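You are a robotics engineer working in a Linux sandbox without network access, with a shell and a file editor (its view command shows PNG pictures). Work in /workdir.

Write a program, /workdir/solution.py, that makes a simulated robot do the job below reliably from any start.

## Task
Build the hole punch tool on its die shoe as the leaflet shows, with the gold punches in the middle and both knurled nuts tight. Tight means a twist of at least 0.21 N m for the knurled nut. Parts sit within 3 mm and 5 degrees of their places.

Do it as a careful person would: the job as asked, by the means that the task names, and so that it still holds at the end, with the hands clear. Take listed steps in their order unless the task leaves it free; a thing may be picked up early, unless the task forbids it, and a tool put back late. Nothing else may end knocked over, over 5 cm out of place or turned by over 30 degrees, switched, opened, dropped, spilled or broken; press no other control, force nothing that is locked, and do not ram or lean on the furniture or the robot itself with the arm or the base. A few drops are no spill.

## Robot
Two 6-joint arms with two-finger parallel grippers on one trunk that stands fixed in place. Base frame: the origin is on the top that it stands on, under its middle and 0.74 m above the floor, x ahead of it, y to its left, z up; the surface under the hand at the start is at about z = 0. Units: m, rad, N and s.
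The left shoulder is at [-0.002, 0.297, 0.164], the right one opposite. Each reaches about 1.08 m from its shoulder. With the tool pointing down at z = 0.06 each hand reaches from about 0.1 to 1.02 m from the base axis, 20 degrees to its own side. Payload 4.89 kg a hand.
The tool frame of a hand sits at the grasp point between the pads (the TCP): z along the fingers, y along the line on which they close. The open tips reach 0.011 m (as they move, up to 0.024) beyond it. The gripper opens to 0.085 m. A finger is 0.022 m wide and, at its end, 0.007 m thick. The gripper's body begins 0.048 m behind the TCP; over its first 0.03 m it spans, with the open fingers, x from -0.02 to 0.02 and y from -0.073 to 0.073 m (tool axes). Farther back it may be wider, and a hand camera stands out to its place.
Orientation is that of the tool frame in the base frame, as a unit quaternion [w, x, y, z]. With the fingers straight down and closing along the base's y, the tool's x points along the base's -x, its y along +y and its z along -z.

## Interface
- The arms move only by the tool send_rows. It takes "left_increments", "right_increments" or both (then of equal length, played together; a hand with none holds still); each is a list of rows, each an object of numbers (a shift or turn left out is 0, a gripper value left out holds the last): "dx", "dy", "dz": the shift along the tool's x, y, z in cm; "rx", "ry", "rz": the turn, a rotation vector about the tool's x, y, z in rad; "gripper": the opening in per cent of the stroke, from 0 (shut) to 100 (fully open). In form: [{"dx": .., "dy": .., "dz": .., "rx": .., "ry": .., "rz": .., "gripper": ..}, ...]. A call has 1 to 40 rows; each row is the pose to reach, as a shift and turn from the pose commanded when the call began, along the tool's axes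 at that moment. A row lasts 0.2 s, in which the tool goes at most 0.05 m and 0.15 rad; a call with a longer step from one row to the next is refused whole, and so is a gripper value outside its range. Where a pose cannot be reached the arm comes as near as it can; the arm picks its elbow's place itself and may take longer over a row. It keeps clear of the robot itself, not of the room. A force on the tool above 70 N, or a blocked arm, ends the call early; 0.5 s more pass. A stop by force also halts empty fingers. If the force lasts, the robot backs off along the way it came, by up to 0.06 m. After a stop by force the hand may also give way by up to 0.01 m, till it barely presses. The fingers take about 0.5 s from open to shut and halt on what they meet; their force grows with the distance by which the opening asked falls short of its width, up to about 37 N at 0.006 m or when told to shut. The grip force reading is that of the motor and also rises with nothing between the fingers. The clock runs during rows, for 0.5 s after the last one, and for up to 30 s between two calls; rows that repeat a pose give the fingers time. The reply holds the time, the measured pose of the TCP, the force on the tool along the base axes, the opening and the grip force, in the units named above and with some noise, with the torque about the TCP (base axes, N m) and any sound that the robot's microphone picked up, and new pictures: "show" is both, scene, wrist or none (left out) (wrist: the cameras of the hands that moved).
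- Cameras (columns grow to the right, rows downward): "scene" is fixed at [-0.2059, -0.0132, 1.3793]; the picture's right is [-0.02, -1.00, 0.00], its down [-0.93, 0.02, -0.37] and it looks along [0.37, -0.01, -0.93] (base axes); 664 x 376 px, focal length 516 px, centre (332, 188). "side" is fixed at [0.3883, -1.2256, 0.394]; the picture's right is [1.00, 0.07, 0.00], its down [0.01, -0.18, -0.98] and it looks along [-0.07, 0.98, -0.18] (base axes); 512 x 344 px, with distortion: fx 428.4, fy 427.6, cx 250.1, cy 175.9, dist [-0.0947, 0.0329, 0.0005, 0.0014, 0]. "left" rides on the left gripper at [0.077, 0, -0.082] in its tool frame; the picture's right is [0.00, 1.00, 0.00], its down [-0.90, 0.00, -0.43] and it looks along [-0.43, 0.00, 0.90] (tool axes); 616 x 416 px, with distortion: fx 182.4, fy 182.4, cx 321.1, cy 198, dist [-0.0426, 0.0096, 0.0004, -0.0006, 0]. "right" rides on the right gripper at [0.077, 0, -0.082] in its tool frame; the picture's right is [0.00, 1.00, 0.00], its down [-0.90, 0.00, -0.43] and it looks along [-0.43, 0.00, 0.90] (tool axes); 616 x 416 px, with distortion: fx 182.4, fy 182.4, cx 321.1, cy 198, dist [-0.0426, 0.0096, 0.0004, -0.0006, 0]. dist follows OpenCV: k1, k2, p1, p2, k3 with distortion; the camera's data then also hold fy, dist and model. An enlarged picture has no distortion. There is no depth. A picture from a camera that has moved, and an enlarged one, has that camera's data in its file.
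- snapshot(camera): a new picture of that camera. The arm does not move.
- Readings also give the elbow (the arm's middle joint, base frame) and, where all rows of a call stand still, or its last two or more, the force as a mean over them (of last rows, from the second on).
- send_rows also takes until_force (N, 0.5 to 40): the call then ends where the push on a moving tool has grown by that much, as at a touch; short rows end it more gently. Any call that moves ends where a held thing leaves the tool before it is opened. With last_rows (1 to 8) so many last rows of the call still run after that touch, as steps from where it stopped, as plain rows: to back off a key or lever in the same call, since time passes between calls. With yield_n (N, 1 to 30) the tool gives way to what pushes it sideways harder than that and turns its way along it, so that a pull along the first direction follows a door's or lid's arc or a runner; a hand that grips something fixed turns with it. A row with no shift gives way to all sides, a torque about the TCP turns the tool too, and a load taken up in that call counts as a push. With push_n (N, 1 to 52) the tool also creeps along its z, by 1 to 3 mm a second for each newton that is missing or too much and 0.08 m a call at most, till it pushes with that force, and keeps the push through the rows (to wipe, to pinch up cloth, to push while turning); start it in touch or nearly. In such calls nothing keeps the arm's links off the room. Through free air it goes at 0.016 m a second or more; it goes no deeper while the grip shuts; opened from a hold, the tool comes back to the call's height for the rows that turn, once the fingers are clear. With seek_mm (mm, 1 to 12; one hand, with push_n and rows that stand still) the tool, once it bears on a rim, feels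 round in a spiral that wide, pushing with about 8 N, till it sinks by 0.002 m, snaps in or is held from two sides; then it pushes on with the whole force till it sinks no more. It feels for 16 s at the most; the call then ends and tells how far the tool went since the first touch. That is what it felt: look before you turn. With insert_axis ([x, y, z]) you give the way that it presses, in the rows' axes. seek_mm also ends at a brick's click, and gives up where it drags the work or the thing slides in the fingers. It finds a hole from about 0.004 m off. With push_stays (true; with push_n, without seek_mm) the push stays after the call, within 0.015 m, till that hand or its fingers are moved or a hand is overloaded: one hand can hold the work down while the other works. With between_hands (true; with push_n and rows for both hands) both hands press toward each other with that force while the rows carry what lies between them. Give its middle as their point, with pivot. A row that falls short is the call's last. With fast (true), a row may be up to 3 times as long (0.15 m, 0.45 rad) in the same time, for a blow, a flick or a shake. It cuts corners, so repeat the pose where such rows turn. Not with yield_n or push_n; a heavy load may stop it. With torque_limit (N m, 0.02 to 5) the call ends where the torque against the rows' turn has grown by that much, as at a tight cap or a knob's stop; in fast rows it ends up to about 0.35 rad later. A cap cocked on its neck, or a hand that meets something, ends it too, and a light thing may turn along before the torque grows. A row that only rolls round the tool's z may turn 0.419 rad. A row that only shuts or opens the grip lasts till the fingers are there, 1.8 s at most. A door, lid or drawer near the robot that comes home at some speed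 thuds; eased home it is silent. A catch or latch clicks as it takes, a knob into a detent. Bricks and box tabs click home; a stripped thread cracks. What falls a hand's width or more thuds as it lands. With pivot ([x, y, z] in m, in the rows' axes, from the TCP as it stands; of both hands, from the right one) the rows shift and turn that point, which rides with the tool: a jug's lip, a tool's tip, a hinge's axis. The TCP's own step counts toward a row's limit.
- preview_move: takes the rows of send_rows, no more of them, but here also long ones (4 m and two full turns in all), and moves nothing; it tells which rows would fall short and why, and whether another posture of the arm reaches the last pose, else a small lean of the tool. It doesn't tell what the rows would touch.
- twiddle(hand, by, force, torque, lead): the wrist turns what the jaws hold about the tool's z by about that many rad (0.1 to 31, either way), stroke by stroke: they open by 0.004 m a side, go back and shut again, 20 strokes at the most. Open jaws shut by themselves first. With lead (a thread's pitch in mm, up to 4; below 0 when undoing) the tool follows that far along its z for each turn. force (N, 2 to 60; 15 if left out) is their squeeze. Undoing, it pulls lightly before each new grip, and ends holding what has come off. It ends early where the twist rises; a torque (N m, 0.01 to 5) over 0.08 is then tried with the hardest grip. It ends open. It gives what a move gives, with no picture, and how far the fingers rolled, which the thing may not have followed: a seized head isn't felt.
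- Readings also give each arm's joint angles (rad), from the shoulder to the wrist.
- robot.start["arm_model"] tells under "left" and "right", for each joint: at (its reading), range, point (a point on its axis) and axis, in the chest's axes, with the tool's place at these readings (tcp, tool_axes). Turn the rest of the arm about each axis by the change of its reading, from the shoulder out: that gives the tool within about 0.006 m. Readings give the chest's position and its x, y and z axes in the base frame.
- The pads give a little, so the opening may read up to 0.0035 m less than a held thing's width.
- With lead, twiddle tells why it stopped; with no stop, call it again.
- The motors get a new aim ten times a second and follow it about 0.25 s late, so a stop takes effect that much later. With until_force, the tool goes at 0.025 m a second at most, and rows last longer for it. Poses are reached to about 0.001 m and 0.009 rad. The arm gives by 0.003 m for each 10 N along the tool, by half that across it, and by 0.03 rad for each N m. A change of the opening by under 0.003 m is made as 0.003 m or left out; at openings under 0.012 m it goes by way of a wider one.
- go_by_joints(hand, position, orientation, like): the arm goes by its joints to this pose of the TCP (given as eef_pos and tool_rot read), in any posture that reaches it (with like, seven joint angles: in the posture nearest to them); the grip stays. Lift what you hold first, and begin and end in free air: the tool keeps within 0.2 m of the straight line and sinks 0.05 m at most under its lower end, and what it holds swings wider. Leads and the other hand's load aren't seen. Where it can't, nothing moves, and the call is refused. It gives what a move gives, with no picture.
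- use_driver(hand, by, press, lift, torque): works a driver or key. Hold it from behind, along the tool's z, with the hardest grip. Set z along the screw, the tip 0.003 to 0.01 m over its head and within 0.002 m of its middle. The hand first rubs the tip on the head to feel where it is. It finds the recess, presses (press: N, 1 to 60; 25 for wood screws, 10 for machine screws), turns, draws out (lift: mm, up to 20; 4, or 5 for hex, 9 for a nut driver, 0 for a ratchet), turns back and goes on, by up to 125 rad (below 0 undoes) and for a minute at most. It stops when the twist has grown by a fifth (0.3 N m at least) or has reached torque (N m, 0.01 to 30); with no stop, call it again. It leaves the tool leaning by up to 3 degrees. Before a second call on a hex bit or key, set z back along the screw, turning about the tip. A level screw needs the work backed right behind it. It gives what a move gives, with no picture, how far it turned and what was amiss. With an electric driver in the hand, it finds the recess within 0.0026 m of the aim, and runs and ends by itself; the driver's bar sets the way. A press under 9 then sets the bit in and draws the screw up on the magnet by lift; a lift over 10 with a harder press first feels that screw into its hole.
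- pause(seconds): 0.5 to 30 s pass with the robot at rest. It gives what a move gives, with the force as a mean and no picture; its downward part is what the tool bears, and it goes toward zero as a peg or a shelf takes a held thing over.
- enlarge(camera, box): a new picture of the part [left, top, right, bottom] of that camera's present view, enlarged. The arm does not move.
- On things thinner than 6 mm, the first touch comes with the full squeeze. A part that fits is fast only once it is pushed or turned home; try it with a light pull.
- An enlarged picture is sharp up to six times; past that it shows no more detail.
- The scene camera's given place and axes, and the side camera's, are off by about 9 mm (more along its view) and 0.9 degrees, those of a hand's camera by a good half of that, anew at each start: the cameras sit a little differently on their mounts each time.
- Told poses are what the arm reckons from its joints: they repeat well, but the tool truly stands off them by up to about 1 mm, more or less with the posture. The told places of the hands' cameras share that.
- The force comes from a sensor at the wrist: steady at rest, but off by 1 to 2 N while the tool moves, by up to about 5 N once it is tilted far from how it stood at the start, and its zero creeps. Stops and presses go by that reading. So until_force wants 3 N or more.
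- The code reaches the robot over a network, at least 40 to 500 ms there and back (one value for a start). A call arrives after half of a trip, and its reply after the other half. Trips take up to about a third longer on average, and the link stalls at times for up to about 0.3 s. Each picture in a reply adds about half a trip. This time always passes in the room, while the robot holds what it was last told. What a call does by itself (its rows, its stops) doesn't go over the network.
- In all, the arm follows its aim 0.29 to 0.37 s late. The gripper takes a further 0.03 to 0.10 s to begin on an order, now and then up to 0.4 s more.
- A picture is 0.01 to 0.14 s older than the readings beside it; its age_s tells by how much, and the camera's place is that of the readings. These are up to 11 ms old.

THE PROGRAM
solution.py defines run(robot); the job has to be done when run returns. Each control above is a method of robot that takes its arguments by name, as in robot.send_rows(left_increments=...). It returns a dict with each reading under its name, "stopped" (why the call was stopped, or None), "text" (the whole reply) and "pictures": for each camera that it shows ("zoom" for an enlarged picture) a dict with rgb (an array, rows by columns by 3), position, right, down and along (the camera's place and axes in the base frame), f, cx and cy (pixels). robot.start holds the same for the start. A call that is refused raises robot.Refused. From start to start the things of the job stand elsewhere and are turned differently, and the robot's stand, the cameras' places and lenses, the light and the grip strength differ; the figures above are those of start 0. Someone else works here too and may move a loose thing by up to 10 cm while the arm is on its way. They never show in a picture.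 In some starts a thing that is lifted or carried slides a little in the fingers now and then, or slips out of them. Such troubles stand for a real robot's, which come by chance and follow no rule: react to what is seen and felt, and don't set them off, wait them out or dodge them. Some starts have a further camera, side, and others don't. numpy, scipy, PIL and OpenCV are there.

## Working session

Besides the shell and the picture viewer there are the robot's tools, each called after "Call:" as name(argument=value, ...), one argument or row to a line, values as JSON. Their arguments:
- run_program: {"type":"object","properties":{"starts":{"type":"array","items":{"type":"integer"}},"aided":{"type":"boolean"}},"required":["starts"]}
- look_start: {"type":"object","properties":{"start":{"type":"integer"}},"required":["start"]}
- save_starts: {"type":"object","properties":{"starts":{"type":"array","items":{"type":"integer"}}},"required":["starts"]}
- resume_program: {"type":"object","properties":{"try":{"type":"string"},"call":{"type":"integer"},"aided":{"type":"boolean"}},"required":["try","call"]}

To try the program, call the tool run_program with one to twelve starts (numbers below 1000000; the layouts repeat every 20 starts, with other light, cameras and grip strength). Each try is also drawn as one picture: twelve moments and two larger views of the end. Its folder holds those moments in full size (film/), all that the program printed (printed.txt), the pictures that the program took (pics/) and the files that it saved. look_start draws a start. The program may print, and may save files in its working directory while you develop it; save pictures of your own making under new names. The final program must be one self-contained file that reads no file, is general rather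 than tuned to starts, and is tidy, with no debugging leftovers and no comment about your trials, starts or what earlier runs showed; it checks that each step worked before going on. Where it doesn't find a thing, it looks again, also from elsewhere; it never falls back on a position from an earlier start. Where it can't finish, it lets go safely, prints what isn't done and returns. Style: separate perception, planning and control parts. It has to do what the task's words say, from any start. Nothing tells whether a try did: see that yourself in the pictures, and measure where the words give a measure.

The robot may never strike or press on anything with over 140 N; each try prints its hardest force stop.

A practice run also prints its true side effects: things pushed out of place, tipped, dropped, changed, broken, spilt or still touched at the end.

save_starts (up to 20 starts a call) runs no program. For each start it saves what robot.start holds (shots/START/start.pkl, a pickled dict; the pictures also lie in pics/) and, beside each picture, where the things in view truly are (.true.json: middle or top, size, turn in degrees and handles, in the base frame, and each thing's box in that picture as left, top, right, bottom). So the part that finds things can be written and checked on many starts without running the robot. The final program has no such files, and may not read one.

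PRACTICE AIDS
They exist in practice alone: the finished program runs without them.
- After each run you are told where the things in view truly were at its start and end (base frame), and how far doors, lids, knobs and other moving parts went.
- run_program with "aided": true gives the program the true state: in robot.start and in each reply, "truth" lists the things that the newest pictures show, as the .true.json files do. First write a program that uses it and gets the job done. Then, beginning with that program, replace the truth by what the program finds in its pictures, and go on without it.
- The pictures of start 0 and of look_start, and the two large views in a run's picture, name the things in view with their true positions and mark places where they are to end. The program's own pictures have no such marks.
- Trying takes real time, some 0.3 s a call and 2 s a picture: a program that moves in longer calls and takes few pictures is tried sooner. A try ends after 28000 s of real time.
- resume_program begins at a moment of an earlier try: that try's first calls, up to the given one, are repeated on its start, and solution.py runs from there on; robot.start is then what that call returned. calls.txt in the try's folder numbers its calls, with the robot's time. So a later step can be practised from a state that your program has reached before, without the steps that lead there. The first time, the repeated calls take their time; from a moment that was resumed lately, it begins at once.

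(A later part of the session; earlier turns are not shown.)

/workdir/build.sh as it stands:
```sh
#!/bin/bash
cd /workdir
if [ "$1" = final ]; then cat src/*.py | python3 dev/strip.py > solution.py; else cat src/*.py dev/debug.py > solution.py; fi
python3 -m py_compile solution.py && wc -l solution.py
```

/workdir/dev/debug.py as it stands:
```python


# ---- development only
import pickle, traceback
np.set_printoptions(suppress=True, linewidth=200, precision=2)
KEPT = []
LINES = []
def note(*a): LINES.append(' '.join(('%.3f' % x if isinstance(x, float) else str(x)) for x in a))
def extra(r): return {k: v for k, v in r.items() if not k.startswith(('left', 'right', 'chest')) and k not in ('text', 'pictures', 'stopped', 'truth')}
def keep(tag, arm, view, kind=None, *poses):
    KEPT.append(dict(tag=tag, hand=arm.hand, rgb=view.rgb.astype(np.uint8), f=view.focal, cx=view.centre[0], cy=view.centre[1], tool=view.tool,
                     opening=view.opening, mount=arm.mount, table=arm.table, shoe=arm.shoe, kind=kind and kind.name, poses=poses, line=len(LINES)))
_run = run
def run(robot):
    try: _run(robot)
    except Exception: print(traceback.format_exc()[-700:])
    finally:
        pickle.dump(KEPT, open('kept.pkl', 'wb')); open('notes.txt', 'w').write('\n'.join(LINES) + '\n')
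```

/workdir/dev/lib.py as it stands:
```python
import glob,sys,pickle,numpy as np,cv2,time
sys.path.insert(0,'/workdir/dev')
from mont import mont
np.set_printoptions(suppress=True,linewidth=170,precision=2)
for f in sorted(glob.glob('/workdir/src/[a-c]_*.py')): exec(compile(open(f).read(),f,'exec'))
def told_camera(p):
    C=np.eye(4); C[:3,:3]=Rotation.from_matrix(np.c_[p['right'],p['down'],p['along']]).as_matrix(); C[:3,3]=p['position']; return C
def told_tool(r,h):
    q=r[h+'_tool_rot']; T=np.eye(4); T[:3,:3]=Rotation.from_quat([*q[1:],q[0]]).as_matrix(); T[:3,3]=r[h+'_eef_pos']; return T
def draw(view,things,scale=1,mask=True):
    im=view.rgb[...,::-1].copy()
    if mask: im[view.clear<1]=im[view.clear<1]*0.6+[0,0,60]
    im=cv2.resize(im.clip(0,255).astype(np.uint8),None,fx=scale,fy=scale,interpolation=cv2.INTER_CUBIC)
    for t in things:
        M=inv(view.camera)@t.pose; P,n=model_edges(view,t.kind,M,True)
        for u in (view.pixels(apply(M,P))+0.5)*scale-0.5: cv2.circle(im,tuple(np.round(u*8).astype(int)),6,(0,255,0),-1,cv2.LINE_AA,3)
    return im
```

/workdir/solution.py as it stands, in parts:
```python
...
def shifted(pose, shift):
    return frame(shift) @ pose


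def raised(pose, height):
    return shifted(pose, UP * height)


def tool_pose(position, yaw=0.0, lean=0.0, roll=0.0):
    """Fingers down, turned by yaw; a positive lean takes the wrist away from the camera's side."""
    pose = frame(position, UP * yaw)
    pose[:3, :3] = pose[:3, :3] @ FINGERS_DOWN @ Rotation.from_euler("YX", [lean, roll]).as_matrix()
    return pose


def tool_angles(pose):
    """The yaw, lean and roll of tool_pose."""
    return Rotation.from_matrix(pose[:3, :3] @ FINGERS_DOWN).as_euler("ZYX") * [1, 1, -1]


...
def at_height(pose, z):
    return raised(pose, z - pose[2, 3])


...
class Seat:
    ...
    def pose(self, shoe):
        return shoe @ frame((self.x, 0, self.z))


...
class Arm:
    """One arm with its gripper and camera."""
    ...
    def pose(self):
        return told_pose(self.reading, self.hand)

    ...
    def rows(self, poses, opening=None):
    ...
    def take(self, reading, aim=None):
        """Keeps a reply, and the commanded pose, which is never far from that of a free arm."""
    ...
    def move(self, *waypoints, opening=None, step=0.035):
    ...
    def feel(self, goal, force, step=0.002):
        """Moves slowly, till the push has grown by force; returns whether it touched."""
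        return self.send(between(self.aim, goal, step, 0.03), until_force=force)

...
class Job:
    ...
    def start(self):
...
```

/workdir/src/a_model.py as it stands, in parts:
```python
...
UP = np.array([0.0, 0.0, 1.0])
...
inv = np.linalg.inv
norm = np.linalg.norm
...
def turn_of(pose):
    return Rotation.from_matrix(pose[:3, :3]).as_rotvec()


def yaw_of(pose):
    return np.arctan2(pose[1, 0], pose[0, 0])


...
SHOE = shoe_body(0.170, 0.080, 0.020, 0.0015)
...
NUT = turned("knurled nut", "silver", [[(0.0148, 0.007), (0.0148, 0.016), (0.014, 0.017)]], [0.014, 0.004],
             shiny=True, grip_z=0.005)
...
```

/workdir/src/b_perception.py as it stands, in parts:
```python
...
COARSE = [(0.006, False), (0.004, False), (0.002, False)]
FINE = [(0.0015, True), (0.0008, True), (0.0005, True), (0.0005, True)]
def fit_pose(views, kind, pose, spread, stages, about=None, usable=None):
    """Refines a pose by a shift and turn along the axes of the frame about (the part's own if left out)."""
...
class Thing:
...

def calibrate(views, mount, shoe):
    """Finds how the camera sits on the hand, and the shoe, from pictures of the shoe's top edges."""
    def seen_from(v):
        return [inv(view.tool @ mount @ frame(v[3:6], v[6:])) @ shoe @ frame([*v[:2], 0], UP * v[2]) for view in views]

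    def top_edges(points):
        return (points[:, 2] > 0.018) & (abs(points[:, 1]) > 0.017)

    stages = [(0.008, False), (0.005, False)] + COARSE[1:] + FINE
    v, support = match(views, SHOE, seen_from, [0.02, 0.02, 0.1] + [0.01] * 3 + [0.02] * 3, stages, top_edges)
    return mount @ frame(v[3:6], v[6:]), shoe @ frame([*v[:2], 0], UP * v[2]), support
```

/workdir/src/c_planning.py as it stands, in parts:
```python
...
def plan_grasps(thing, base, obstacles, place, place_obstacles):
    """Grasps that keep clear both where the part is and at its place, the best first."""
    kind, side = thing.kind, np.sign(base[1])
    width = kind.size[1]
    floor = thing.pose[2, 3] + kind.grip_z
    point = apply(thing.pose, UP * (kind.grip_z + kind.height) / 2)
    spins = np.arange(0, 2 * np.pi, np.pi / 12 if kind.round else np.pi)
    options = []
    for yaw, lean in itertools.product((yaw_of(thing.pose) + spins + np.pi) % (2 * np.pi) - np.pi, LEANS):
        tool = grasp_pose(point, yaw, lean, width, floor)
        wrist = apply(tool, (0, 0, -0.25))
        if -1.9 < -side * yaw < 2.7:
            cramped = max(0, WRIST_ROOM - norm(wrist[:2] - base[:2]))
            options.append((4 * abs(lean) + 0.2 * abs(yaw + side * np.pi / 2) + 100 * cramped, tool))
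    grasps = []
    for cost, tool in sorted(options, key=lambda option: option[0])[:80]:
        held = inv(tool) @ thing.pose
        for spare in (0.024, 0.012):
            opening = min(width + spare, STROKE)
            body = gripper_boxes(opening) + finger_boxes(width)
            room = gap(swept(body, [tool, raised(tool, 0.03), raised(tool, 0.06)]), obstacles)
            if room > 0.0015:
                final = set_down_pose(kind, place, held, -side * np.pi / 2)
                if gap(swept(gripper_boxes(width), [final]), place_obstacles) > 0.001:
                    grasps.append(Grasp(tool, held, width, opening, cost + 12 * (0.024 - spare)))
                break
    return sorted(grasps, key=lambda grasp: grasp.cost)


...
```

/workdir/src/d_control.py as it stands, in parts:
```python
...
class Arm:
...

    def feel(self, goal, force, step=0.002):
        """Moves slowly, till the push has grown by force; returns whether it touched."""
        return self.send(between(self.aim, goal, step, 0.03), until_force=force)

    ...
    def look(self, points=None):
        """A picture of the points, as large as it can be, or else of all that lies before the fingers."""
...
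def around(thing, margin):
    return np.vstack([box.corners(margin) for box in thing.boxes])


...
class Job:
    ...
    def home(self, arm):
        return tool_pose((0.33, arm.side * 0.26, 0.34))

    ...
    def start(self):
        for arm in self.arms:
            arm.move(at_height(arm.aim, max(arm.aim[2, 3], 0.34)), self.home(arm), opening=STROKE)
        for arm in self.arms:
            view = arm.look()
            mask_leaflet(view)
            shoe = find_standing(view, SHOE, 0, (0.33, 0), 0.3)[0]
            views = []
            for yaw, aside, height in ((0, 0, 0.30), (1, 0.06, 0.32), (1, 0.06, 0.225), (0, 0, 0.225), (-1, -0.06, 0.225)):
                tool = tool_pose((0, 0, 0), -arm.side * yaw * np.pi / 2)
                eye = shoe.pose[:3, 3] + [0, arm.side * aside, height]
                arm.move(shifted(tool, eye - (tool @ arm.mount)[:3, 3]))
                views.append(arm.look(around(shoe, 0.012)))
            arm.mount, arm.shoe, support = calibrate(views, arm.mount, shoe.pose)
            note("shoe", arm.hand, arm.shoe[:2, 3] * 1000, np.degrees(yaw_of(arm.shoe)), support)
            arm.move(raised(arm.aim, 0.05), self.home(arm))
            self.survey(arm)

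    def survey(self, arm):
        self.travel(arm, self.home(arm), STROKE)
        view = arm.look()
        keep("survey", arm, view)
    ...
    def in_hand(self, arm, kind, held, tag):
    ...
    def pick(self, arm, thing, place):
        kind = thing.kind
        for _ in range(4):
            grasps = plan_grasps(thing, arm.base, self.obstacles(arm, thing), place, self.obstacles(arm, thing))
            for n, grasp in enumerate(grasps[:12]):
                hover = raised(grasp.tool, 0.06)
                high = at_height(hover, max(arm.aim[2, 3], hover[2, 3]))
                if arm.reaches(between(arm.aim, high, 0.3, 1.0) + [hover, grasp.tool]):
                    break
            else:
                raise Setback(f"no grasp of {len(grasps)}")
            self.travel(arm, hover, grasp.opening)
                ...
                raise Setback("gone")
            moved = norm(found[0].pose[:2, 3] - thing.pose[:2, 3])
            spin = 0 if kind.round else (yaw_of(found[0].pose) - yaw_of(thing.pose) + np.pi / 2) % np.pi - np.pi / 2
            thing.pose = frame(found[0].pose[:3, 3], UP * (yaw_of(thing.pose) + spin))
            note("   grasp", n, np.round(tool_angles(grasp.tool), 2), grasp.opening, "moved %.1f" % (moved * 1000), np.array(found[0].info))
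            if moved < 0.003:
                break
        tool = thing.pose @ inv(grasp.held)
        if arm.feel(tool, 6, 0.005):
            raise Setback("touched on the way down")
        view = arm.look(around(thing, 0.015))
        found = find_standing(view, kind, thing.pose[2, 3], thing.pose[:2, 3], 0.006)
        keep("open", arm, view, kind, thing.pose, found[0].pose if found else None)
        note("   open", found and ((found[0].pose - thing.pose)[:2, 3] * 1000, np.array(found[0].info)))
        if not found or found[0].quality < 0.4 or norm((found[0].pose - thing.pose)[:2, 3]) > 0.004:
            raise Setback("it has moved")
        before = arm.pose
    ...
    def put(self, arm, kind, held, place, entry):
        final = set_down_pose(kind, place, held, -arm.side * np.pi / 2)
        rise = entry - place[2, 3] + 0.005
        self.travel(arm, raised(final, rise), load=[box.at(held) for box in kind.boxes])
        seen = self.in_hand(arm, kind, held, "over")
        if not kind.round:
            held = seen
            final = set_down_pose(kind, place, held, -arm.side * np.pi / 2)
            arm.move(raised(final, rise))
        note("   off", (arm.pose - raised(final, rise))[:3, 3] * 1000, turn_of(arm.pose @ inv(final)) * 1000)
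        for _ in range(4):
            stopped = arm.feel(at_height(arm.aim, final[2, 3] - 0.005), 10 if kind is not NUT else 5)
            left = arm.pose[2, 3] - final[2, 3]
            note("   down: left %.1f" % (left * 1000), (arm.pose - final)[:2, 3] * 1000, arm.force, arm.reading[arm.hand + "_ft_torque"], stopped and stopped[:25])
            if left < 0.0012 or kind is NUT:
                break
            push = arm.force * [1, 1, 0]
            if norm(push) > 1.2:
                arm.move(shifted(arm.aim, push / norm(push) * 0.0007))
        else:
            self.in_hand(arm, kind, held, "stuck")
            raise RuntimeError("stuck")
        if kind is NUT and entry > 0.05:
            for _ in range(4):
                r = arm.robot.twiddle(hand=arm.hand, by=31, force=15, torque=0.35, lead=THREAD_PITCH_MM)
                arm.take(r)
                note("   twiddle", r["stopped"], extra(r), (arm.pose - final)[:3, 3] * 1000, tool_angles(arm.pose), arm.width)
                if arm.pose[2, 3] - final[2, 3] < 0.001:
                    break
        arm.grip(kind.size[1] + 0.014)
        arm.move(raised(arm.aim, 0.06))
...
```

```bash
cd /workdir && grep -v survey runs/010_start0/notes.txt | cut -c1-170 | tail -n +3; echo; tail -n 24 runs/010_start1/notes.txt | cut -c1-170; python3 dev/show.py 010_start0 -6:
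```

```text
die plate 52.200
   grasp 0 [-1.31  0.   -0.  ] 0.074 moved 2.0 [0.96 0.95 0.96 1.  ]
   open (array([ 0.08, -0.54]), array([0.94, 1.  , 0.96, 1.  ]))
   gripped w 50.2 [-2.4  1.2  2. ] 36.700 [-0.5  -0.01  0.55]
   closed shift [-0.14  0.18 -0.59] turn [ 0.07  5.48 -0.3 ] sup 0.99 w 50.2 F [-2.4  1.2  2. ] [0.03, -0.2, 0.04]
   lifted shift [-0.02  0.13 -0.79] turn [2.72 7.65 1.94] sup 0.99 w 50.2 F [ 0.5  0.1 -4.5] [-0.03, 0.08, -0.03]
   over shift [-0.04  0.15 -0.76] turn [1.22 7.35 1.38] sup 0.92 w 50.2 F [ 0.5  0.  -3. ] [0.0, 0.07, 0.02]
   off [-0.17  0.12 -0.24] [5.94 2.62 0.36]
   down: left 0.8 [ 0.23 -0.58] [ 0.3  0.1 -2.1] [-0.02, 0.03, 0.02] stopped in row 10 (left h
right spring 78.000
   grasp 0 [ 1.57  0.   -0.  ] 0.048 moved 1.7 [0.72 0.86 0.92 1.  ]
   open (array([-0.04, -0.36]), array([0.71, 0.85, 0.91, 1.  ]))
   gripped w 22.4 [-0.6  0.5  0.3] 36.300 [ 1.08 -0.84 -0.16]
   closed shift [-1.55  0.09  1.18] turn [  0.01 -31.82   0.02] sup 0.87 w 22.4 F [-0.6  0.5  0.3] [-0.07, -0.07, -0.01]
   lifted shift [-1.1  -0.33  1.14] turn [  0.78 -25.45   0.02] sup 0.85 w 22.4 F [-0.7  0.4 -0.9] [-0.03, -0.12, -0.01]
   over shift [-0.49 -0.23  0.61] turn [  0.6  -18.36   0.02] sup 0.78 w 22.4 F [0.  0.1 0.2] [-0.02, 0.0, 0.0]
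   off [-0.3  -0.22 -0.5 ] [-1.41 -1.41  2.83]
   down: left -0.2 [-0.1   0.58] [-0.3  0.8  1.6] [0.03, 0.04, 0.02] stopped in row 3 (right h
left spring 113.400
   grasp 0 [ 1.57  0.   -0.  ] 0.048 moved 1.9 [0.72 0.87 0.92 1.  ]
   open (array([-0.07, -0.17]), array([0.7 , 0.86, 0.91, 1.  ]))
   gripped w 22.4 [ 0.8 -0.4  0.7] 36.800 [0.3  0.07 0.14]
   closed shift [-2.19  0.24  1.69] turn [ -0.78 -40.97   0.02] sup 0.89 w 22.4 F [ 0.8 -0.4  0.7] [0.02, 0.06, 0.02]
   lifted shift [-1.79 -0.13  1.6 ] turn [  0.86 -32.75  -0.15] sup 0.85 w 22.4 F [ 0.3 -0.2 -0.8] [0.03, 0.04, 0.0]
   over shift [-1.35  0.    1.29] turn [ -0.32 -25.68  -0.01] sup 0.85 w 22.4 F [-0.1  0.4  0.2] [-0.06, -0.02, 0.0]
   off [0.44 0.08 0.  ] [1.42 1.42 1.41]
   down: left 0.3 [ 0.54 -0.12] [0.2 0.2 1.4] [-0.04, -0.01, 0.0] stopped in row 3 (right h
guide plate 140.600
   grasp 0 [-1.92  0.   -0.  ] 0.068 moved 0.1 [0.88 1.   0.92 1.  ]
   open (array([ 0.09, -0.6 ]), array([0.82, 0.99, 0.86, 1.  ]))
   gripped w 43.9 [ 0.6  0.5 -0.1] 37.200 [-0.79  0.07 -0.06]
   closed shift [-0.46  0.1  -0.59] turn [0.71 3.95 7.96] sup 1.00 w 43.9 F [ 0.6  0.5 -0.1] [-0.01, 0.01, -0.01]
   lifted shift [-0.47  0.11 -0.54] turn [0.5  3.46 7.97] sup 1.00 w 43.9 F [ 0.  -0.1 -2.8] [0.02, 0.02, 0.0]
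   over shift [-0.45  0.09 -0.62] turn [-0.52  3.04  7.79] sup 1.00 w 43.9 F [ 0.1 -0.1 -2. ] [0.05, 0.03, 0.02]
   off [ 0.33 -0.3  -0.08] [ 3.03  2.3  -3.5 ]
   down: left 0.9 [ 0.23 -0.6 ] [ 0.1 -0.3 -2.1] [-0.04, -0.01, 0.02] stopped in row 28 (left h
right gold punch 174.900
   grasp 0 [ 1.57  0.   -0.  ] 0.038 moved 0.8 [0.92 0.95 1.   1.  ]
   open (array([-0.08,  0.1 ]), array([0.88, 0.98, 0.98, 1.  ]))
   gripped w 13.9 [0.  0.3 1.3] 37.000 [ 0.96 -0.89  0.68]
   closed shift [ 0.83  0.27 -0.35] turn [-0.24 14.12 -0.01] sup 0.61 w 13.9 F [0.  0.3 1.3] [-0.03, 0.06, 0.0]
   lifted shift [-0.59  0.16  0.32] turn [ 1.6  -8.44 -0.  ] sup 1.00 w 13.9 F [ 0.3 -0.7  0. ] [0.09, 0.05, -0.01]
   over shift [-0.29  0.15  0.02] turn [ 1.58 -5.58  0.03] sup 1.00 w 13.9 F [ 0.2 -0.3  0.5] [0.04, 0.03, -0.01]
   off [1.43 0.63 0.1 ] [-2.83 -8.48 -2.82]
   down: left 26.2 [1.83 0.83] [0.1 0.6 1.6] [-0.03, 0.01, -0.01] stopped in row 6 (right h
   down: left 26.2 [1.93 0.93] [0.1 0.5 1.3] [-0.02, 0.02, -0.01] stopped in row 4 (right h
   down: left 26.2 [1.93 0.63] [-0.3  0.6  1.5] [-0.05, 0.01, 0.01] stopped in row 4 (right h
   down: left 26.2 [2.13 0.33] [0.2 0.3 1.7] [0.0, 0.05, 0.01] stopped in row 4 (right h
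   stuck shift [ 0.2   0.25 -0.53] turn [-0.05 -0.45 -0.02] sup 0.98 w 13.9 F [0.2 0.3 1.7] [0.0, 0.05, 0.01]

   off [ 0.22 -0.32  0.29] [-6.32 -2.15 -0.1 ]
   down: left 1.0 [ 0.12 -0.12] [ 0.1 -0.1 -2.3] [0.01, 0.01, 0.01] stopped in row 11 (left h
right spring 85.900
   grasp 0 [ 1.57  0.2  -0.  ] 0.048 moved 2.0 [0.82 0.93 0.91 1.  ]
   open (array([-0.06,  0.02]), array([0.74, 0.89, 0.93, 1.  ]))
   gripped w 22.4 [-0.1  0.3  0.5] 22.700 [1.2  0.71 0.23]
   closed shift [-0.82  0.54 -0.14] turn [ -1.   -22.23   0.05] sup 0.90 w 22.4 F [-0.1  0.3  0.5] [-0.04, -0.02, 0.03]
   lifted shift [-0.79  0.5  -0.24] turn [ -0.64 -20.14   0.03] sup 0.90 w 22.4 F [ 0.3  0.3 -0.6] [-0.06, 0.04, -0.02]
   over shift [-0.38  0.33  0.13] turn [-0.39 -4.05  0.07] sup 0.92 w 22.4 F [ 0.3 -0.4  0.1] [0.07, 0.03, 0.0]
   off [0.07 0.5  1.61] [ 0.   -2.82 -1.58]
   down: left -0.2 [0.57 1.3 ] [ 0.1 -0.9  1.5] [0.15, 0.01, 0.02] stopped in row 4 (right h
left spring 124.000
   grasp 0 [ 1.57  0.   -0.  ] 0.048 moved 1.2 [0.72 0.87 0.92 1.  ]
   open (array([-0.09,  0.05]), array([0.69, 0.88, 0.91, 1.  ]))
   gripped w 22.4 [ 0.1 -0.5  0.2] 22.900 [ 0.33 -0.44 -0.86]
   closed shift [-1.54  0.18  0.83] turn [  0.25 -31.12   0.03] sup 0.87 w 22.4 F [ 0.1 -0.5  0.2] [0.06, 0.04, 0.01]
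   lifted shift [-1.78  0.11  1.11] turn [  0.07 -35.44  -0.03] sup 0.87 w 22.4 F [-0.1 -0.1 -0.4] [0.03, -0.02, -0.01]
   over shift [-1.94  0.66  0.79] turn [ -1.92 -41.22  -0.02] sup 0.91 w 22.4 F [ 0.2 -0.4  0.2] [0.08, 0.04, 0.02]
   off [-0.55 -0.18  1.6 ] [ 7.07 -1.41 -0.  ]
   down: left 2.6 [-0.25 -0.38] [0.2 0.2 1.6] [-0.02, 0.04, 0.01] stopped in row 4 (right h
   down: left 2.6 [-0.25 -0.38] [0.3 0.  1.7] [0.01, 0.04, 0.01] stopped in row 4 (right h
   down: left 2.6 [-0.15 -0.38] [0.5 0.2 1.6] [-0.02, 0.08, 0.02] stopped in row 4 (right h
   down: left 2.6 [-0.15 -0.38] [0.2 0.  1.7] [0.01, 0.04, 0.01] stopped in row 4 (right h
   stuck shift [-0.06  0.48  0.07] turn [ -1.81 -14.21  -0.01] sup 0.72 w 22.4 F [0.2 0.  1.7] [0.01, 0.04, 0.01]
```

View /workdir/pics/m.png

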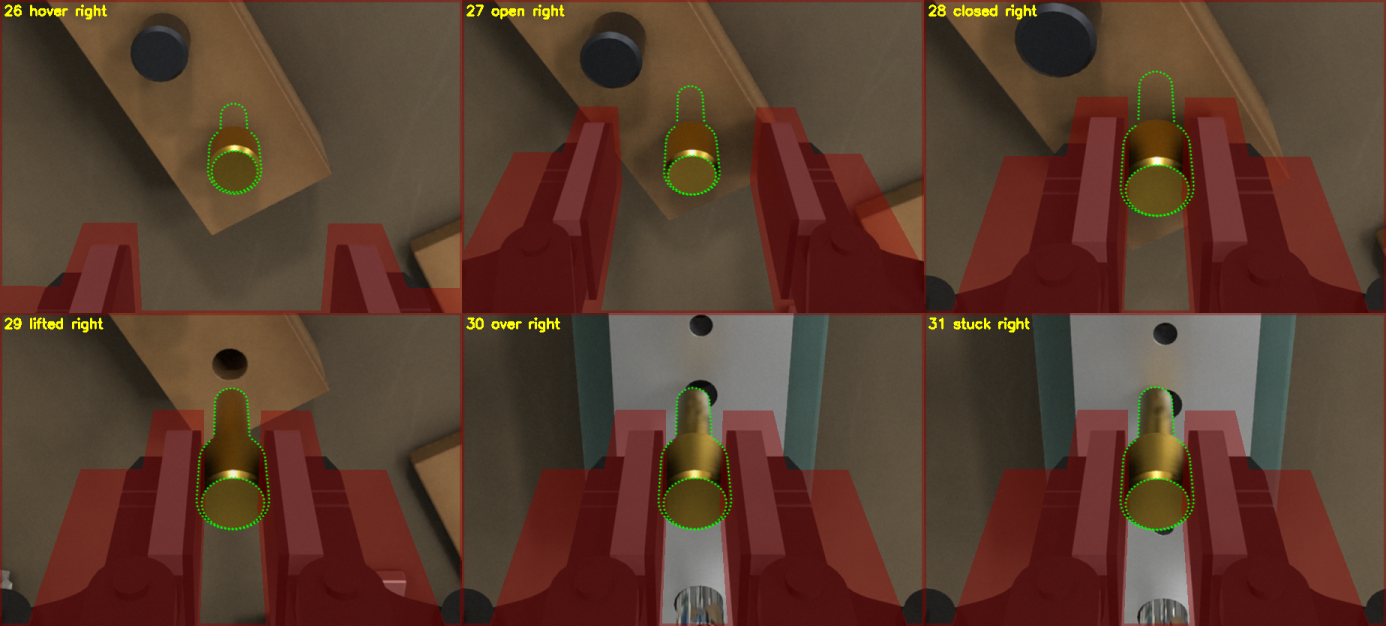

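```bash
cd /workdir && tail -n 12 runs/010_start0/calls.txt; cat > /tmp/exp.py <<'E'
def run(robot):
    arm=Arm(robot,'right'); start=arm.pose
    print(start[:3,3]*1000, tool_angles(start))
    base=tool_pose(start[:3,3]-[0.0026,0.0005,0],np.pi/2)
    def settle(T):
        for _ in range(3):
            arm.move(T)
            if abs((arm.pose-T)[:3,3]).max()<0.0006: break
    settle(base); robot.enlarge(camera='side',box=[190,70,275,127])
    for off in ((-2,0),(-1,0),(0,0),(1,0),(2,0),(0,-2),(0,-1),(0,1),(0,2)):
        settle(shifted(base,[off[0]/1000,off[1]/1000,0])); p=arm.pose[:3,3]*1000
        s=arm.feel(raised(arm.aim,-0.012),8)
        print(off,p,'went',arm.pose[:3,3]*1000-p,arm.force,bool(s))
        arm.move(at_height(arm.aim,base[2,3]))
    for off in ((2,0),(-2,2)):
        settle(shifted(base,[off[0]/1000,off[1]/1000,0])); p=arm.pose[:3,3]*1000
        s=arm.feel(raised(arm.aim,-0.012),5); t=arm.reading['clock']
        r=robot.send_rows(**arm.rows([arm.aim]*3),push_n=8,seek_mm=4); arm.take(r)
        print(off,p,'went',arm.pose[:3,3]*1000-p,arm.force,r['stopped'],extra(r),t)
        arm.move(at_height(arm.aim,base[2,3]))
E
cat src/*.py dev/debug.py /tmp/exp.py > solution.py
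```

```text
102 189.8 s enlarge
103 191.5 s send_rows
104 191.7 s enlarge
105 193.6 s send_rows
106 193.8 s enlarge
107 197.2 s send_rows
108 197.4 s enlarge
109 199.4 s send_rows
110 200.9 s send_rows
111 202.4 s send_rows
112 203.8 s send_rows
113 204.0 s enlarge
```

Call:
resume_program(
  try="010_start0",
  call=107,
)

```text
start 0: the program crashed; ended at 197 s after 0 calls; force stops 0; side effects: ds punch2 is still touched; picture: runs/011_start0/film.png
truly, at the start (base frame, m): black die plate middle [0.174, 0.135, 0.006], turned -75.0 degrees; silver guide plate middle [0.304, 0.244, 0.006], turned -110.0 degrees; blue head plate middle [0.405, 0.237, 0.005], turned -104.0 degrees; thin black punch middle [0.402, -0.221, 0.024], turned -60.0 degrees; thick gold punch middle [0.439, -0.283, 0.024], turned -60.0 degrees; thick gold punch middle [0.384, -0.19, 0.024], turned -60.0 degrees; thin black punch middle [0.42, -0.252, 0.024], turned -60.0 degrees; red die spring middle [0.244, -0.057, 0.023], turned -61.0 degrees; red die spring middle [0.279, -0.12, 0.023], turned -61.0 degrees; knurled nut middle [0.197, -0.083, 0.017], turned -61.0 degrees; knurled nut middle [0.231, -0.146, 0.017], turned -61.0 degrees; leaflet middle [0.604, 0.099, 0.133], turned -102.0 degrees; punch block middle [0.411, -0.236, 0.015], turned -60.0 degrees
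truly, at the end (base frame, m): black die plate middle [0.33, 0.02, 0.026], turned -90.0 degrees; silver guide plate middle [0.33, 0.02, 0.056], turned -90.0 degrees; blue head plate middle [0.405, 0.237, 0.005], turned -104.0 degrees; thin black punch middle [0.403, -0.221, 0.024], turned -60.0 degrees; thick gold punch middle [0.439, -0.283, 0.024], turned -60.0 degrees; thick gold punch middle [0.332, 0.01, 0.087], turned -59.0 degrees; thin black punch middle [0.421, -0.252, 0.024], turned -60.0 degrees; red die spring middle [0.331, 0.081, 0.035], turned -69.0 degrees; red die spring middle [0.331, -0.043, 0.035], turned -67.0 degrees; knurled nut middle [0.197, -0.083, 0.017], turned -61.0 degrees; knurled nut middle [0.231, -0.146, 0.017], turned -61.0 degrees; parts board middle [0.239, -0.101, 0.011], turned -61.0 degrees; punch block middle [0.412, -0.236, 0.015], turned -60.0 degrees; leaflet middle [0.604, 0.099, 0.133], turned -102.0 degrees
Traceback (most recent call last):
  File "solution.py", line 976, in run
    arm=Arm(robot,'right'); start=arm.pose
  File "solution.py", line 676, in __init__
    self.lens = robot.start["pictures"][hand]
                ~~~~~~~~~~~~~~~~~~~~~~~^^^^^^
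KeyError: 'right'
```

```bash
cd /workdir && sed -i 's/^    arm=Arm(robot,.right.); start=arm.pose/    robot.start["pictures"].update(robot.snapshot(camera="right")["pictures"]); arm=Arm(robot,"right"); start=arm.pose/' /tmp/exp.py && cat src/*.py dev/debug.py /tmp/exp.py > solution.py
```

```text
(no output)
```

Call:
resume_program(
  try="010_start0",
  call=107,
)

```text
start 0: the program ran to its end; ended at 268 s after 46 calls; force stops 0; side effects: ds punch2 is still touched; picture: runs/012_start0/film.png
truly, at the start (base frame, m): black die plate middle [0.174, 0.135, 0.006], turned -75.0 degrees; silver guide plate middle [0.304, 0.244, 0.006], turned -110.0 degrees; blue head plate middle [0.405, 0.237, 0.005], turned -104.0 degrees; thin black punch middle [0.402, -0.221, 0.024], turned -60.0 degrees; thick gold punch middle [0.439, -0.283, 0.024], turned -60.0 degrees; thick gold punch middle [0.384, -0.19, 0.024], turned -60.0 degrees; thin black punch middle [0.42, -0.252, 0.024], turned -60.0 degrees; red die spring middle [0.244, -0.057, 0.023], turned -61.0 degrees; red die spring middle [0.279, -0.12, 0.023], turned -61.0 degrees; knurled nut middle [0.197, -0.083, 0.017], turned -61.0 degrees; knurled nut middle [0.231, -0.146, 0.017], turned -61.0 degrees; leaflet middle [0.604, 0.099, 0.133], turned -102.0 degrees; punch block middle [0.411, -0.236, 0.015], turned -60.0 degrees
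truly, at the end (base frame, m): black die plate middle [0.33, 0.02, 0.026], turned -90.0 degrees; silver guide plate middle [0.33, 0.02, 0.056], turned -90.0 degrees; blue head plate middle [0.405, 0.237, 0.005], turned -104.0 degrees; thin black punch middle [0.403, -0.221, 0.024], turned -60.0 degrees; thick gold punch middle [0.439, -0.283, 0.024], turned -60.0 degrees; thick gold punch middle [0.329, 0.011, 0.087], turned -58.0 degrees; thin black punch middle [0.421, -0.252, 0.024], turned -60.0 degrees; red die spring middle [0.33, -0.043, 0.035], turned -67.0 degrees; knurled nut middle [0.197, -0.083, 0.017], turned -61.0 degrees; knurled nut middle [0.231, -0.146, 0.017], turned -61.0 degrees; parts board middle [0.239, -0.101, 0.011], turned -61.0 degrees; punch block middle [0.412, -0.236, 0.015], turned -60.0 degrees; leaflet middle [0.604, 0.099, 0.133], turned -102.0 degrees
[332.3  10.  119.7] [1.57 0.01 0.01]
(-2, 0) [327.3   9.7 119.6] went [ 0.1  0.2 -4.5] [0.2 0.2 1.5] True
(-1, 0) [328.5   8.9 119.5] went [ 0.2  0.3 -4.5] [0.5 0.3 1. ] True
(0, 0) [329.3   9.9 119.5] went [ 0.4 -0.1 -4.5] [-0.1  0.1  1.5] True
(1, 0) [330.5   9.  119.9] went [ 0.2  0.2 -5. ] [0.5 0.9 0.9] True
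(2, 0) [331.8   9.1 119.7] went [ 0.3  0.6 -5.4] [ 0.1  0.1 -0.3] True
(0, -2) [329.8   7.4 119.7] went [-1.1  0.2 -4.9] [0.  0.6 0.9] True
(0, -1) [329.9   8.5 119.8] went [ 0.   0.2 -5.2] [0.  0.7 0.7] True
(0, 1) [329.7  10.8 119.4] went [ 0.5  0.2 -4.6] [0.6 0.1 1.2] True
(0, 2) [329.9  10.8 119.7] went [  0.2   0.  -11.9] [0.3 0.1 0.2] False
(2, 0) [332.2   9.8 119.3] went [ -1.8   1.1 -30.2] [0.1 0.  1.7] stopped in row 3 (right hand): it sank and bears again, or is held from two sides; the commanded pose is now the measured one {'clock': 254.8, 'the right tool went since the first touch': [-0.0022, 0.0014, -0.0259], 'stopped in row 3 (right hand)': 'it sank and bears again, or is held from two sides; the commanded pose is now the measured one'} 247.3
(-2, 2) [327.4  11.2 119.7] went [  2.2   0.1 -31. ] [1.4 0.5 1.5] stopped in row 3 (right hand): it sank and bears again, or is held from two sides; the commanded pose is now the measured one {'clock': 267.0, 'the right tool went since the first touch': [0.002, -0.0003, -0.0257], 'stopped in row 3 (right hand)': 'it sank and bears again, or is held from two sides; the commanded pose is now the measured one'} 261.2
```

```bash
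cd /workdir
python3 - <<'E'
s=open('src/d_control.py').read()
s=s.replace('''    def feel(self''','''    def settle(self, goal):
        """Moves to the goal as closely as the arm can; a long move alone ends a little off."""
        for _ in range(4):
            if abs(self.pose - goal)[:3, 3].max() < 0.0006 and abs(turn_of(self.pose @ inv(goal))).max() < 0.006:
                return
            self.move(goal)

    def feel(self''')
s=s.replace('''            arm.move(raised(arm.aim, 0.05), self.home(arm))
''','')
s=s.replace('''            note("shoe", arm.hand, arm.shoe[:2, 3] * 1000, np.degrees(yaw_of(arm.shoe)), support)
''','''            note("shoe", arm.hand, arm.shoe[:2, 3] * 1000, np.degrees(yaw_of(arm.shoe)), support)
            arm.move(tool_pose(arm.shoe[:3, 3] + UP * 0.13, -arm.side * np.pi / 2))
            view = arm.look(around(shoe, 0.005))
            arm.shoe, support = fit_pose([view], SHOE, arm.shoe, [0.002, 0.002, 0, 0, 0, 0.01], COARSE[2:] + FINE, usable=shoe_top_edges)
            keep("shoe", arm, view, SHOE, arm.shoe)
            note("shoe", arm.hand, arm.shoe[:2, 3] * 1000, np.degrees(yaw_of(arm.shoe)), support)
''')
s=s.replace('''        if arm.feel(tool, 6, 0.005):''','''        arm.settle(raised(tool, 0.06))
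        if arm.feel(tool, 6, 0.005):''')
s=s.replace('''            arm.move(raised(final, rise))
''','''        arm.settle(raised(final, rise))
''')
i=s.index("        for _ in range(4):\n            stopped = arm.feel"); j=s.index("        if kind is NUT and entry")
s=s[:i]+'''        depth, before = entry - place[2, 3], np.inf
        for _ in range(5):
            stopped = arm.feel(at_height(arm.aim, final[2, 3] - 0.005), 10 if not kind.round else 6)
            left = arm.pose[2, 3] - final[2, 3]
            note("   down: left %.1f" % (left * 1000), (arm.pose - final)[:2, 3] * 1000, arm.force, arm.reading[arm.hand + "_ft_torque"], stopped and stopped[:25])
            if left < 0.0015 or kind is NUT:
                break
            push = arm.force * [1, 1, 0]
            if left > depth - 0.001:
                r = arm.robot.send_rows(**arm.rows([arm.aim] * 3), push_n=8, seek_mm=4, insert_axis=(arm.aim[:3, :3].T @ -UP).tolist())
                arm.take(r)
                note("   seek", r["stopped"] and r["stopped"][30:80], r["clock"], (arm.pose - final)[:3, 3] * 1000, arm.force)
                if arm.pose[2, 3] - final[2, 3] < 0.0015:
                    break
            elif norm(push) > 1.2:
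                arm.move(shifted(arm.aim, push / norm(push) * 0.0007))
            elif before - left < 0.0005:
                self.in_hand(arm, kind, held, "stuck")
                break
            before = left
        else:
            self.in_hand(arm, kind, held, "stuck")
            raise RuntimeError("stuck")
'''+s[j:]
open('src/d_control.py','w').write(s)
s=open('src/b_perception.py').read()
s=s.replace('''    def top_edges(points):
        return (points[:, 2] > 0.018) & (abs(points[:, 1]) > 0.017)

''','').replace("stages, top_edges)","stages, shoe_top_edges)").replace('''def calibrate(''','''def shoe_top_edges(points):
    """Leaves out the foot, which lies in shadow, and the lugs."""
    return (points[:, 2] > 0.018) & (abs(points[:, 1]) > 0.017)


def calibrate(''')
open('src/b_perception.py','w').write(s)
s=open('dev/debug.py').read()
s=s.replace("print(traceback.format_exc()[-700:])","note(traceback.format_exc()); print(traceback.format_exc()[-150:])")
open('dev/debug.py','w').write(s)
E
./build.sh
```

```text
999 solution.py
```

Call:
run_program(
  starts=[1],
)

```text
start 1: the program ran to its end; ended at 270 s after 139 calls; force stops 0; side effects: none; picture: runs/013_start1/film.png
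truly, at the start (base frame, m): black die plate middle [0.215, 0.185, 0.006], turned -106.0 degrees; silver guide plate middle [0.32, 0.259, 0.006], turned -99.0 degrees; blue head plate middle [0.486, 0.267, 0.005], turned -82.0 degrees; thin black punch middle [0.367, -0.165, 0.024], turned -89.0 degrees; thick gold punch middle [0.367, -0.237, 0.024], turned -89.0 degrees; thick gold punch middle [0.366, -0.129, 0.024], turned -89.0 degrees; thin black punch middle [0.367, -0.201, 0.024], turned -89.0 degrees; red die spring middle [0.244, -0.203, 0.023], turned -64.0 degrees; red die spring middle [0.276, -0.267, 0.023], turned -64.0 degrees; knurled nut middle [0.195, -0.227, 0.017], turned -64.0 degrees; knurled nut middle [0.227, -0.291, 0.017], turned -64.0 degrees; leaflet middle [0.586, -0.111, 0.133], turned -91.0 degrees; punch block middle [0.367, -0.183, 0.015], turned -89.0 degrees
truly, at the end (base frame, m): black die plate middle [0.33, 0.02, 0.026], turned -90.0 degrees; silver guide plate middle [0.33, 0.02, 0.056], turned -90.0 degrees; blue head plate middle [0.486, 0.267, 0.005], turned -82.0 degrees; thin black punch middle [0.366, -0.165, 0.024], turned -89.0 degrees; thick gold punch middle [0.367, -0.237, 0.024], turned -89.0 degrees; thick gold punch middle [0.33, 0.01, 0.056], turned -89.0 degrees; thin black punch middle [0.367, -0.201, 0.024], turned -89.0 degrees; red die spring middle [0.329, 0.081, 0.035], turned -66.0 degrees; red die spring middle [0.33, -0.042, 0.035], turned -66.0 degrees; knurled nut middle [0.195, -0.227, 0.017], turned -64.0 degrees; knurled nut middle [0.227, -0.291, 0.017], turned -64.0 degrees; punch block middle [0.366, -0.183, 0.015], turned -89.0 degrees; parts board middle [0.237, -0.247, 0.011],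 turned -64.0 degrees; leaflet middle [0.586, -0.111, 0.133], turned -91.0 degrees
left gold punch no grasp of 0
left gold punch no grasp of 0
left gold punch no grasp of 0
Not done: left gold punch
```

```bash
cd /workdir && sed -i 's/place_obstacles) > 0.001:/place_obstacles) > -0.0005:/' src/c_planning.py && ./build.sh && grep -v survey runs/013_start1/notes.txt | cut -c1-150 | head -62
```

```text
999 solution.py
shoe left [329.42  19.76] -90.260 0.958
shoe left [329.39  19.61] -90.335 0.946
shoe right [329.81  19.92] -89.754 0.973
shoe right [329.75  20.46] -89.793 0.982
die plate 69.500
   grasp 0 [-1.86  0.   -0.  ] 0.074 moved 0.7 [0.97 0.99 0.97 1.  ]
   open (array([-0.09, -0.46]), array([0.96, 0.89, 0.98, 1.  ]))
   gripped w 50.0 [0.2 0.2 0.2] 23.100 [-0.47  0.09 -0.15]
   closed shift [ 0.06  0.1  -1.15] turn [0.91 2.83 3.23] sup 0.93 w 50.0 F [0.2 0.2 0.2] [-0.06, -0.06, -0.01]
   lifted shift [ 0.08  0.26 -1.19] turn [-2.54  2.35 -0.46] sup 0.96 w 50.0 F [ 0.1 -0.2 -3.3] [0.03, 0.02, 0.0]
   over shift [ 0.13  0.16 -1.22] turn [-1.64  2.79  1.38] sup 0.94 w 50.0 F [ 0.1 -0.3 -3.4] [0.04, 0.02, 0.03]
   off [-0.45  0.09  0.02] [ 1.33 -5.5  -4.7 ]
   down: left 0.6 [-0.05 -0.31] [-0.4  0.6 -0.5] [-0.06, 0.01, 0.0] stopped in row 10 (left h
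right spring 99.100
   grasp 0 [ 1.57  0.2  -0.  ] 0.048 moved 1.9 [0.82 0.9  0.91 1.  ]
   open (array([0.06, 0.13]), array([0.75, 0.86, 0.93, 1.  ]))
   gripped w 22.4 [-0.5 -0.7  0.6] 23.200 [-0.75  0.54  0.73]
   closed shift [-0.37  0.47 -0.42] turn [ -2.41 -24.24  -0.45] sup 0.90 w 22.4 F [-0.5 -0.7  0.6] [0.13, -0.04, 0.02]
   lifted shift [-0.26  0.2  -0.39] turn [ -0.36 -17.56  -0.14] sup 0.92 w 22.4 F [-0.2 -0.6 -0.7] [0.09, -0.02, -0.03]
   over shift [-0.12  0.21 -0.15] turn [ -0.66 -10.47  -0.1 ] sup 0.90 w 22.4 F [-0.3  0.   0.1] [0.04, -0.05, 0.01]
   off [0.07 0.04 0.7 ] [ 1.41 -1.41  0.28]
   down: left -0.1 [0.07 0.14] [-0.2  0.1  1.5] [0.04, -0.02, 0.01] stopped in row 4 (right h
left spring 147.900
   grasp 0 [ 1.57  0.   -0.  ] 0.048 moved 1.9 [0.72 0.87 0.92 1.  ]
   open (array([0.03, 0.07]), array([0.69, 0.85, 0.91, 1.  ]))
   gripped w 22.4 [0.3 0.  0.8] 23.200 [-0.09  0.03  0.54]
   closed shift [-1.07 -0.01  0.86] turn [  0.45 -26.49   0.  ] sup 0.89 w 22.4 F [0.3 0.  0.8] [0.02, 0.07, 0.02]
   lifted shift [-1.07 -0.    0.88] turn [  0.16 -27.89  -0.05] sup 0.84 w 22.4 F [ 0.  -0.8 -0.4] [0.12, 0.01, -0.03]
   over shift [-1.57  0.48  1.37] turn [ -2.72 -24.83  -0.07] sup 0.98 w 22.4 F [ 0.3 -0.4 -0.1] [0.06, 0.06, 0.01]
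   off [ 0.05  0.21 -0.3 ] [ 1.41 -1.41  2.81]
   down: left -0.1 [-0.65 -0.09] [ 0.  -0.6  1.1] [0.14, -0.04, 0.0] stopped in row 4 (right h
guide plate 179.800
   grasp 0 [-1.74  0.   -0.  ] 0.068 moved 0.3 [0.88 0.99 0.93 1.  ]
   open (array([-0.3 ,  0.16]), array([0.78, 0.62, 0.75, 1.  ]))
   gripped w 44.0 [ 0.1 -0.6  0.3] 22.300 [-0.63 -0.11 -0.76]
   closed shift [-0.11  0.11 -1.75] turn [-0.54  2.72  2.87] sup 0.99 w 44.0 F [ 0.1 -0.6  0.3] [0.1, -0.01, -0.01]
   lifted shift [-0.13  0.12 -1.69] turn [-1.59  1.73  2.72] sup 0.99 w 44.0 F [-0.2 -0.5 -2.2] [0.07, -0.03, 0.0]
   over shift [-0.12  0.07 -1.71] turn [-0.58  2.16  2.81] sup 1.00 w 44.0 F [ 0.1  0.1 -1.5] [-0.03, 0.02, 0.01]
   off [0.58 0.02 0.21] [-1.75  0.95 -2.1 ]
   down: left 0.8 [ 0.28 -0.28] [ 0.3  0.4 -1.4] [-0.08, 0.04, 0.02] stopped in row 28 (left h
right gold punch 218.600
   grasp 0 [ 1.57  0.   -0.  ] 0.038 moved 1.3 [0.94 0.94 0.99 1.  ]
   open (array([-0.03,  0.33]), array([0.87, 0.99, 0.98, 1.  ]))
   gripped w 14.0 [ 0.2 -0.4  1. ] 22.900 [-1.    0.56 -0.42]
   closed shift [ 0.76  0.11 -0.49] turn [-0.24 16.39 -0.02] sup 0.62 w 14.0 F [ 0.2 -0.4  1. ] [0.1, 0.05, 0.01]
   lifted shift [-0.36  0.32 -0.4 ] turn [-3.48 -8.5   0.03] sup 1.00 w 14.0 F [ 0.5 -0.9 -0.5] [0.16, 0.07, -0.03]
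   over shift [-0.29  0.27 -0.42] turn [-2.5  -7.4  -0.01] sup 1.00 w 14.0 F [ 0.4 -0.3 -0.3] [0.08, 0.05, 0.0]
   off [-0.2   0.19  0.01] [ 2.83  5.66 -2.84]
   down: left 0.1 [0.1  0.29] [ 0.4 -0.1  1.4] [0.04, 0.12, 0.01] stopped in row 18 (right 
left gold punch 250.900
SETBACK no grasp of 0 [0.33 0.01 0.15] 0.028 {'clock': 250.9}
left gold punch 258.200
SETBACK no grasp of 0 [ 0.33 -0.26  0.34] 0.085 {'clock': 258.2}
left gold punch 263.700
SETBACK no grasp of 0 [ 0.33 -0.26  0.34] 0.085 {'clock': 263.7}
```

Call:
run_program(
  starts=[1],
)

```text
start 1: the program ran to its end; ended at 882 s after 327 calls; force stops 0; side effects: none; picture: runs/014_start1/film.png
truly, at the start (base frame, m): black die plate middle [0.215, 0.185, 0.006], turned -106.0 degrees; silver guide plate middle [0.32, 0.259, 0.006], turned -99.0 degrees; blue head plate middle [0.486, 0.267, 0.005], turned -82.0 degrees; thin black punch middle [0.367, -0.165, 0.024], turned -89.0 degrees; thick gold punch middle [0.367, -0.237, 0.024], turned -89.0 degrees; thick gold punch middle [0.366, -0.129, 0.024], turned -89.0 degrees; thin black punch middle [0.367, -0.201, 0.024], turned -89.0 degrees; red die spring middle [0.244, -0.203, 0.023], turned -64.0 degrees; red die spring middle [0.276, -0.267, 0.023], turned -64.0 degrees; knurled nut middle [0.195, -0.227, 0.017], turned -64.0 degrees; knurled nut middle [0.227, -0.291, 0.017], turned -64.0 degrees; leaflet middle [0.586, -0.111, 0.133], turned -91.0 degrees; punch block middle [0.367, -0.183, 0.015], turned -89.0 degrees
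truly, at the end (base frame, m): black die plate middle [0.33, 0.02, 0.026], turned -90.0 degrees; silver guide plate middle [0.33, 0.019, 0.056], turned -90.0 degrees; blue head plate middle [0.33, 0.02, 0.082], turned -90.0 degrees; thin black punch middle [0.33, 0.048, 0.056], turned -89.0 degrees; thick gold punch middle [0.33, 0.01, 0.056], turned -89.0 degrees; thick gold punch middle [0.33, 0.029, 0.056], turned -89.0 degrees; thin black punch middle [0.33, -0.009, 0.056], turned -89.0 degrees; red die spring middle [0.33, -0.042, 0.035], turned -68.0 degrees; red die spring middle [0.33, 0.082, 0.035], turned -68.0 degrees; knurled nut middle [0.33, 0.082, 0.095], turned -53.0 degrees; knurled nut middle [0.33, -0.042, 0.096], turned 86.0 degrees; punch block middle [0.367, -0.183, 0.015], turned -89.0 degrees; parts board middle [0.237, -0.247, 0.011], turned -64.0 degrees; leaflet middle [0.586, -0.111, 0.133], turned -91.0 degrees
right gold punch gone
left gold punch gone
```

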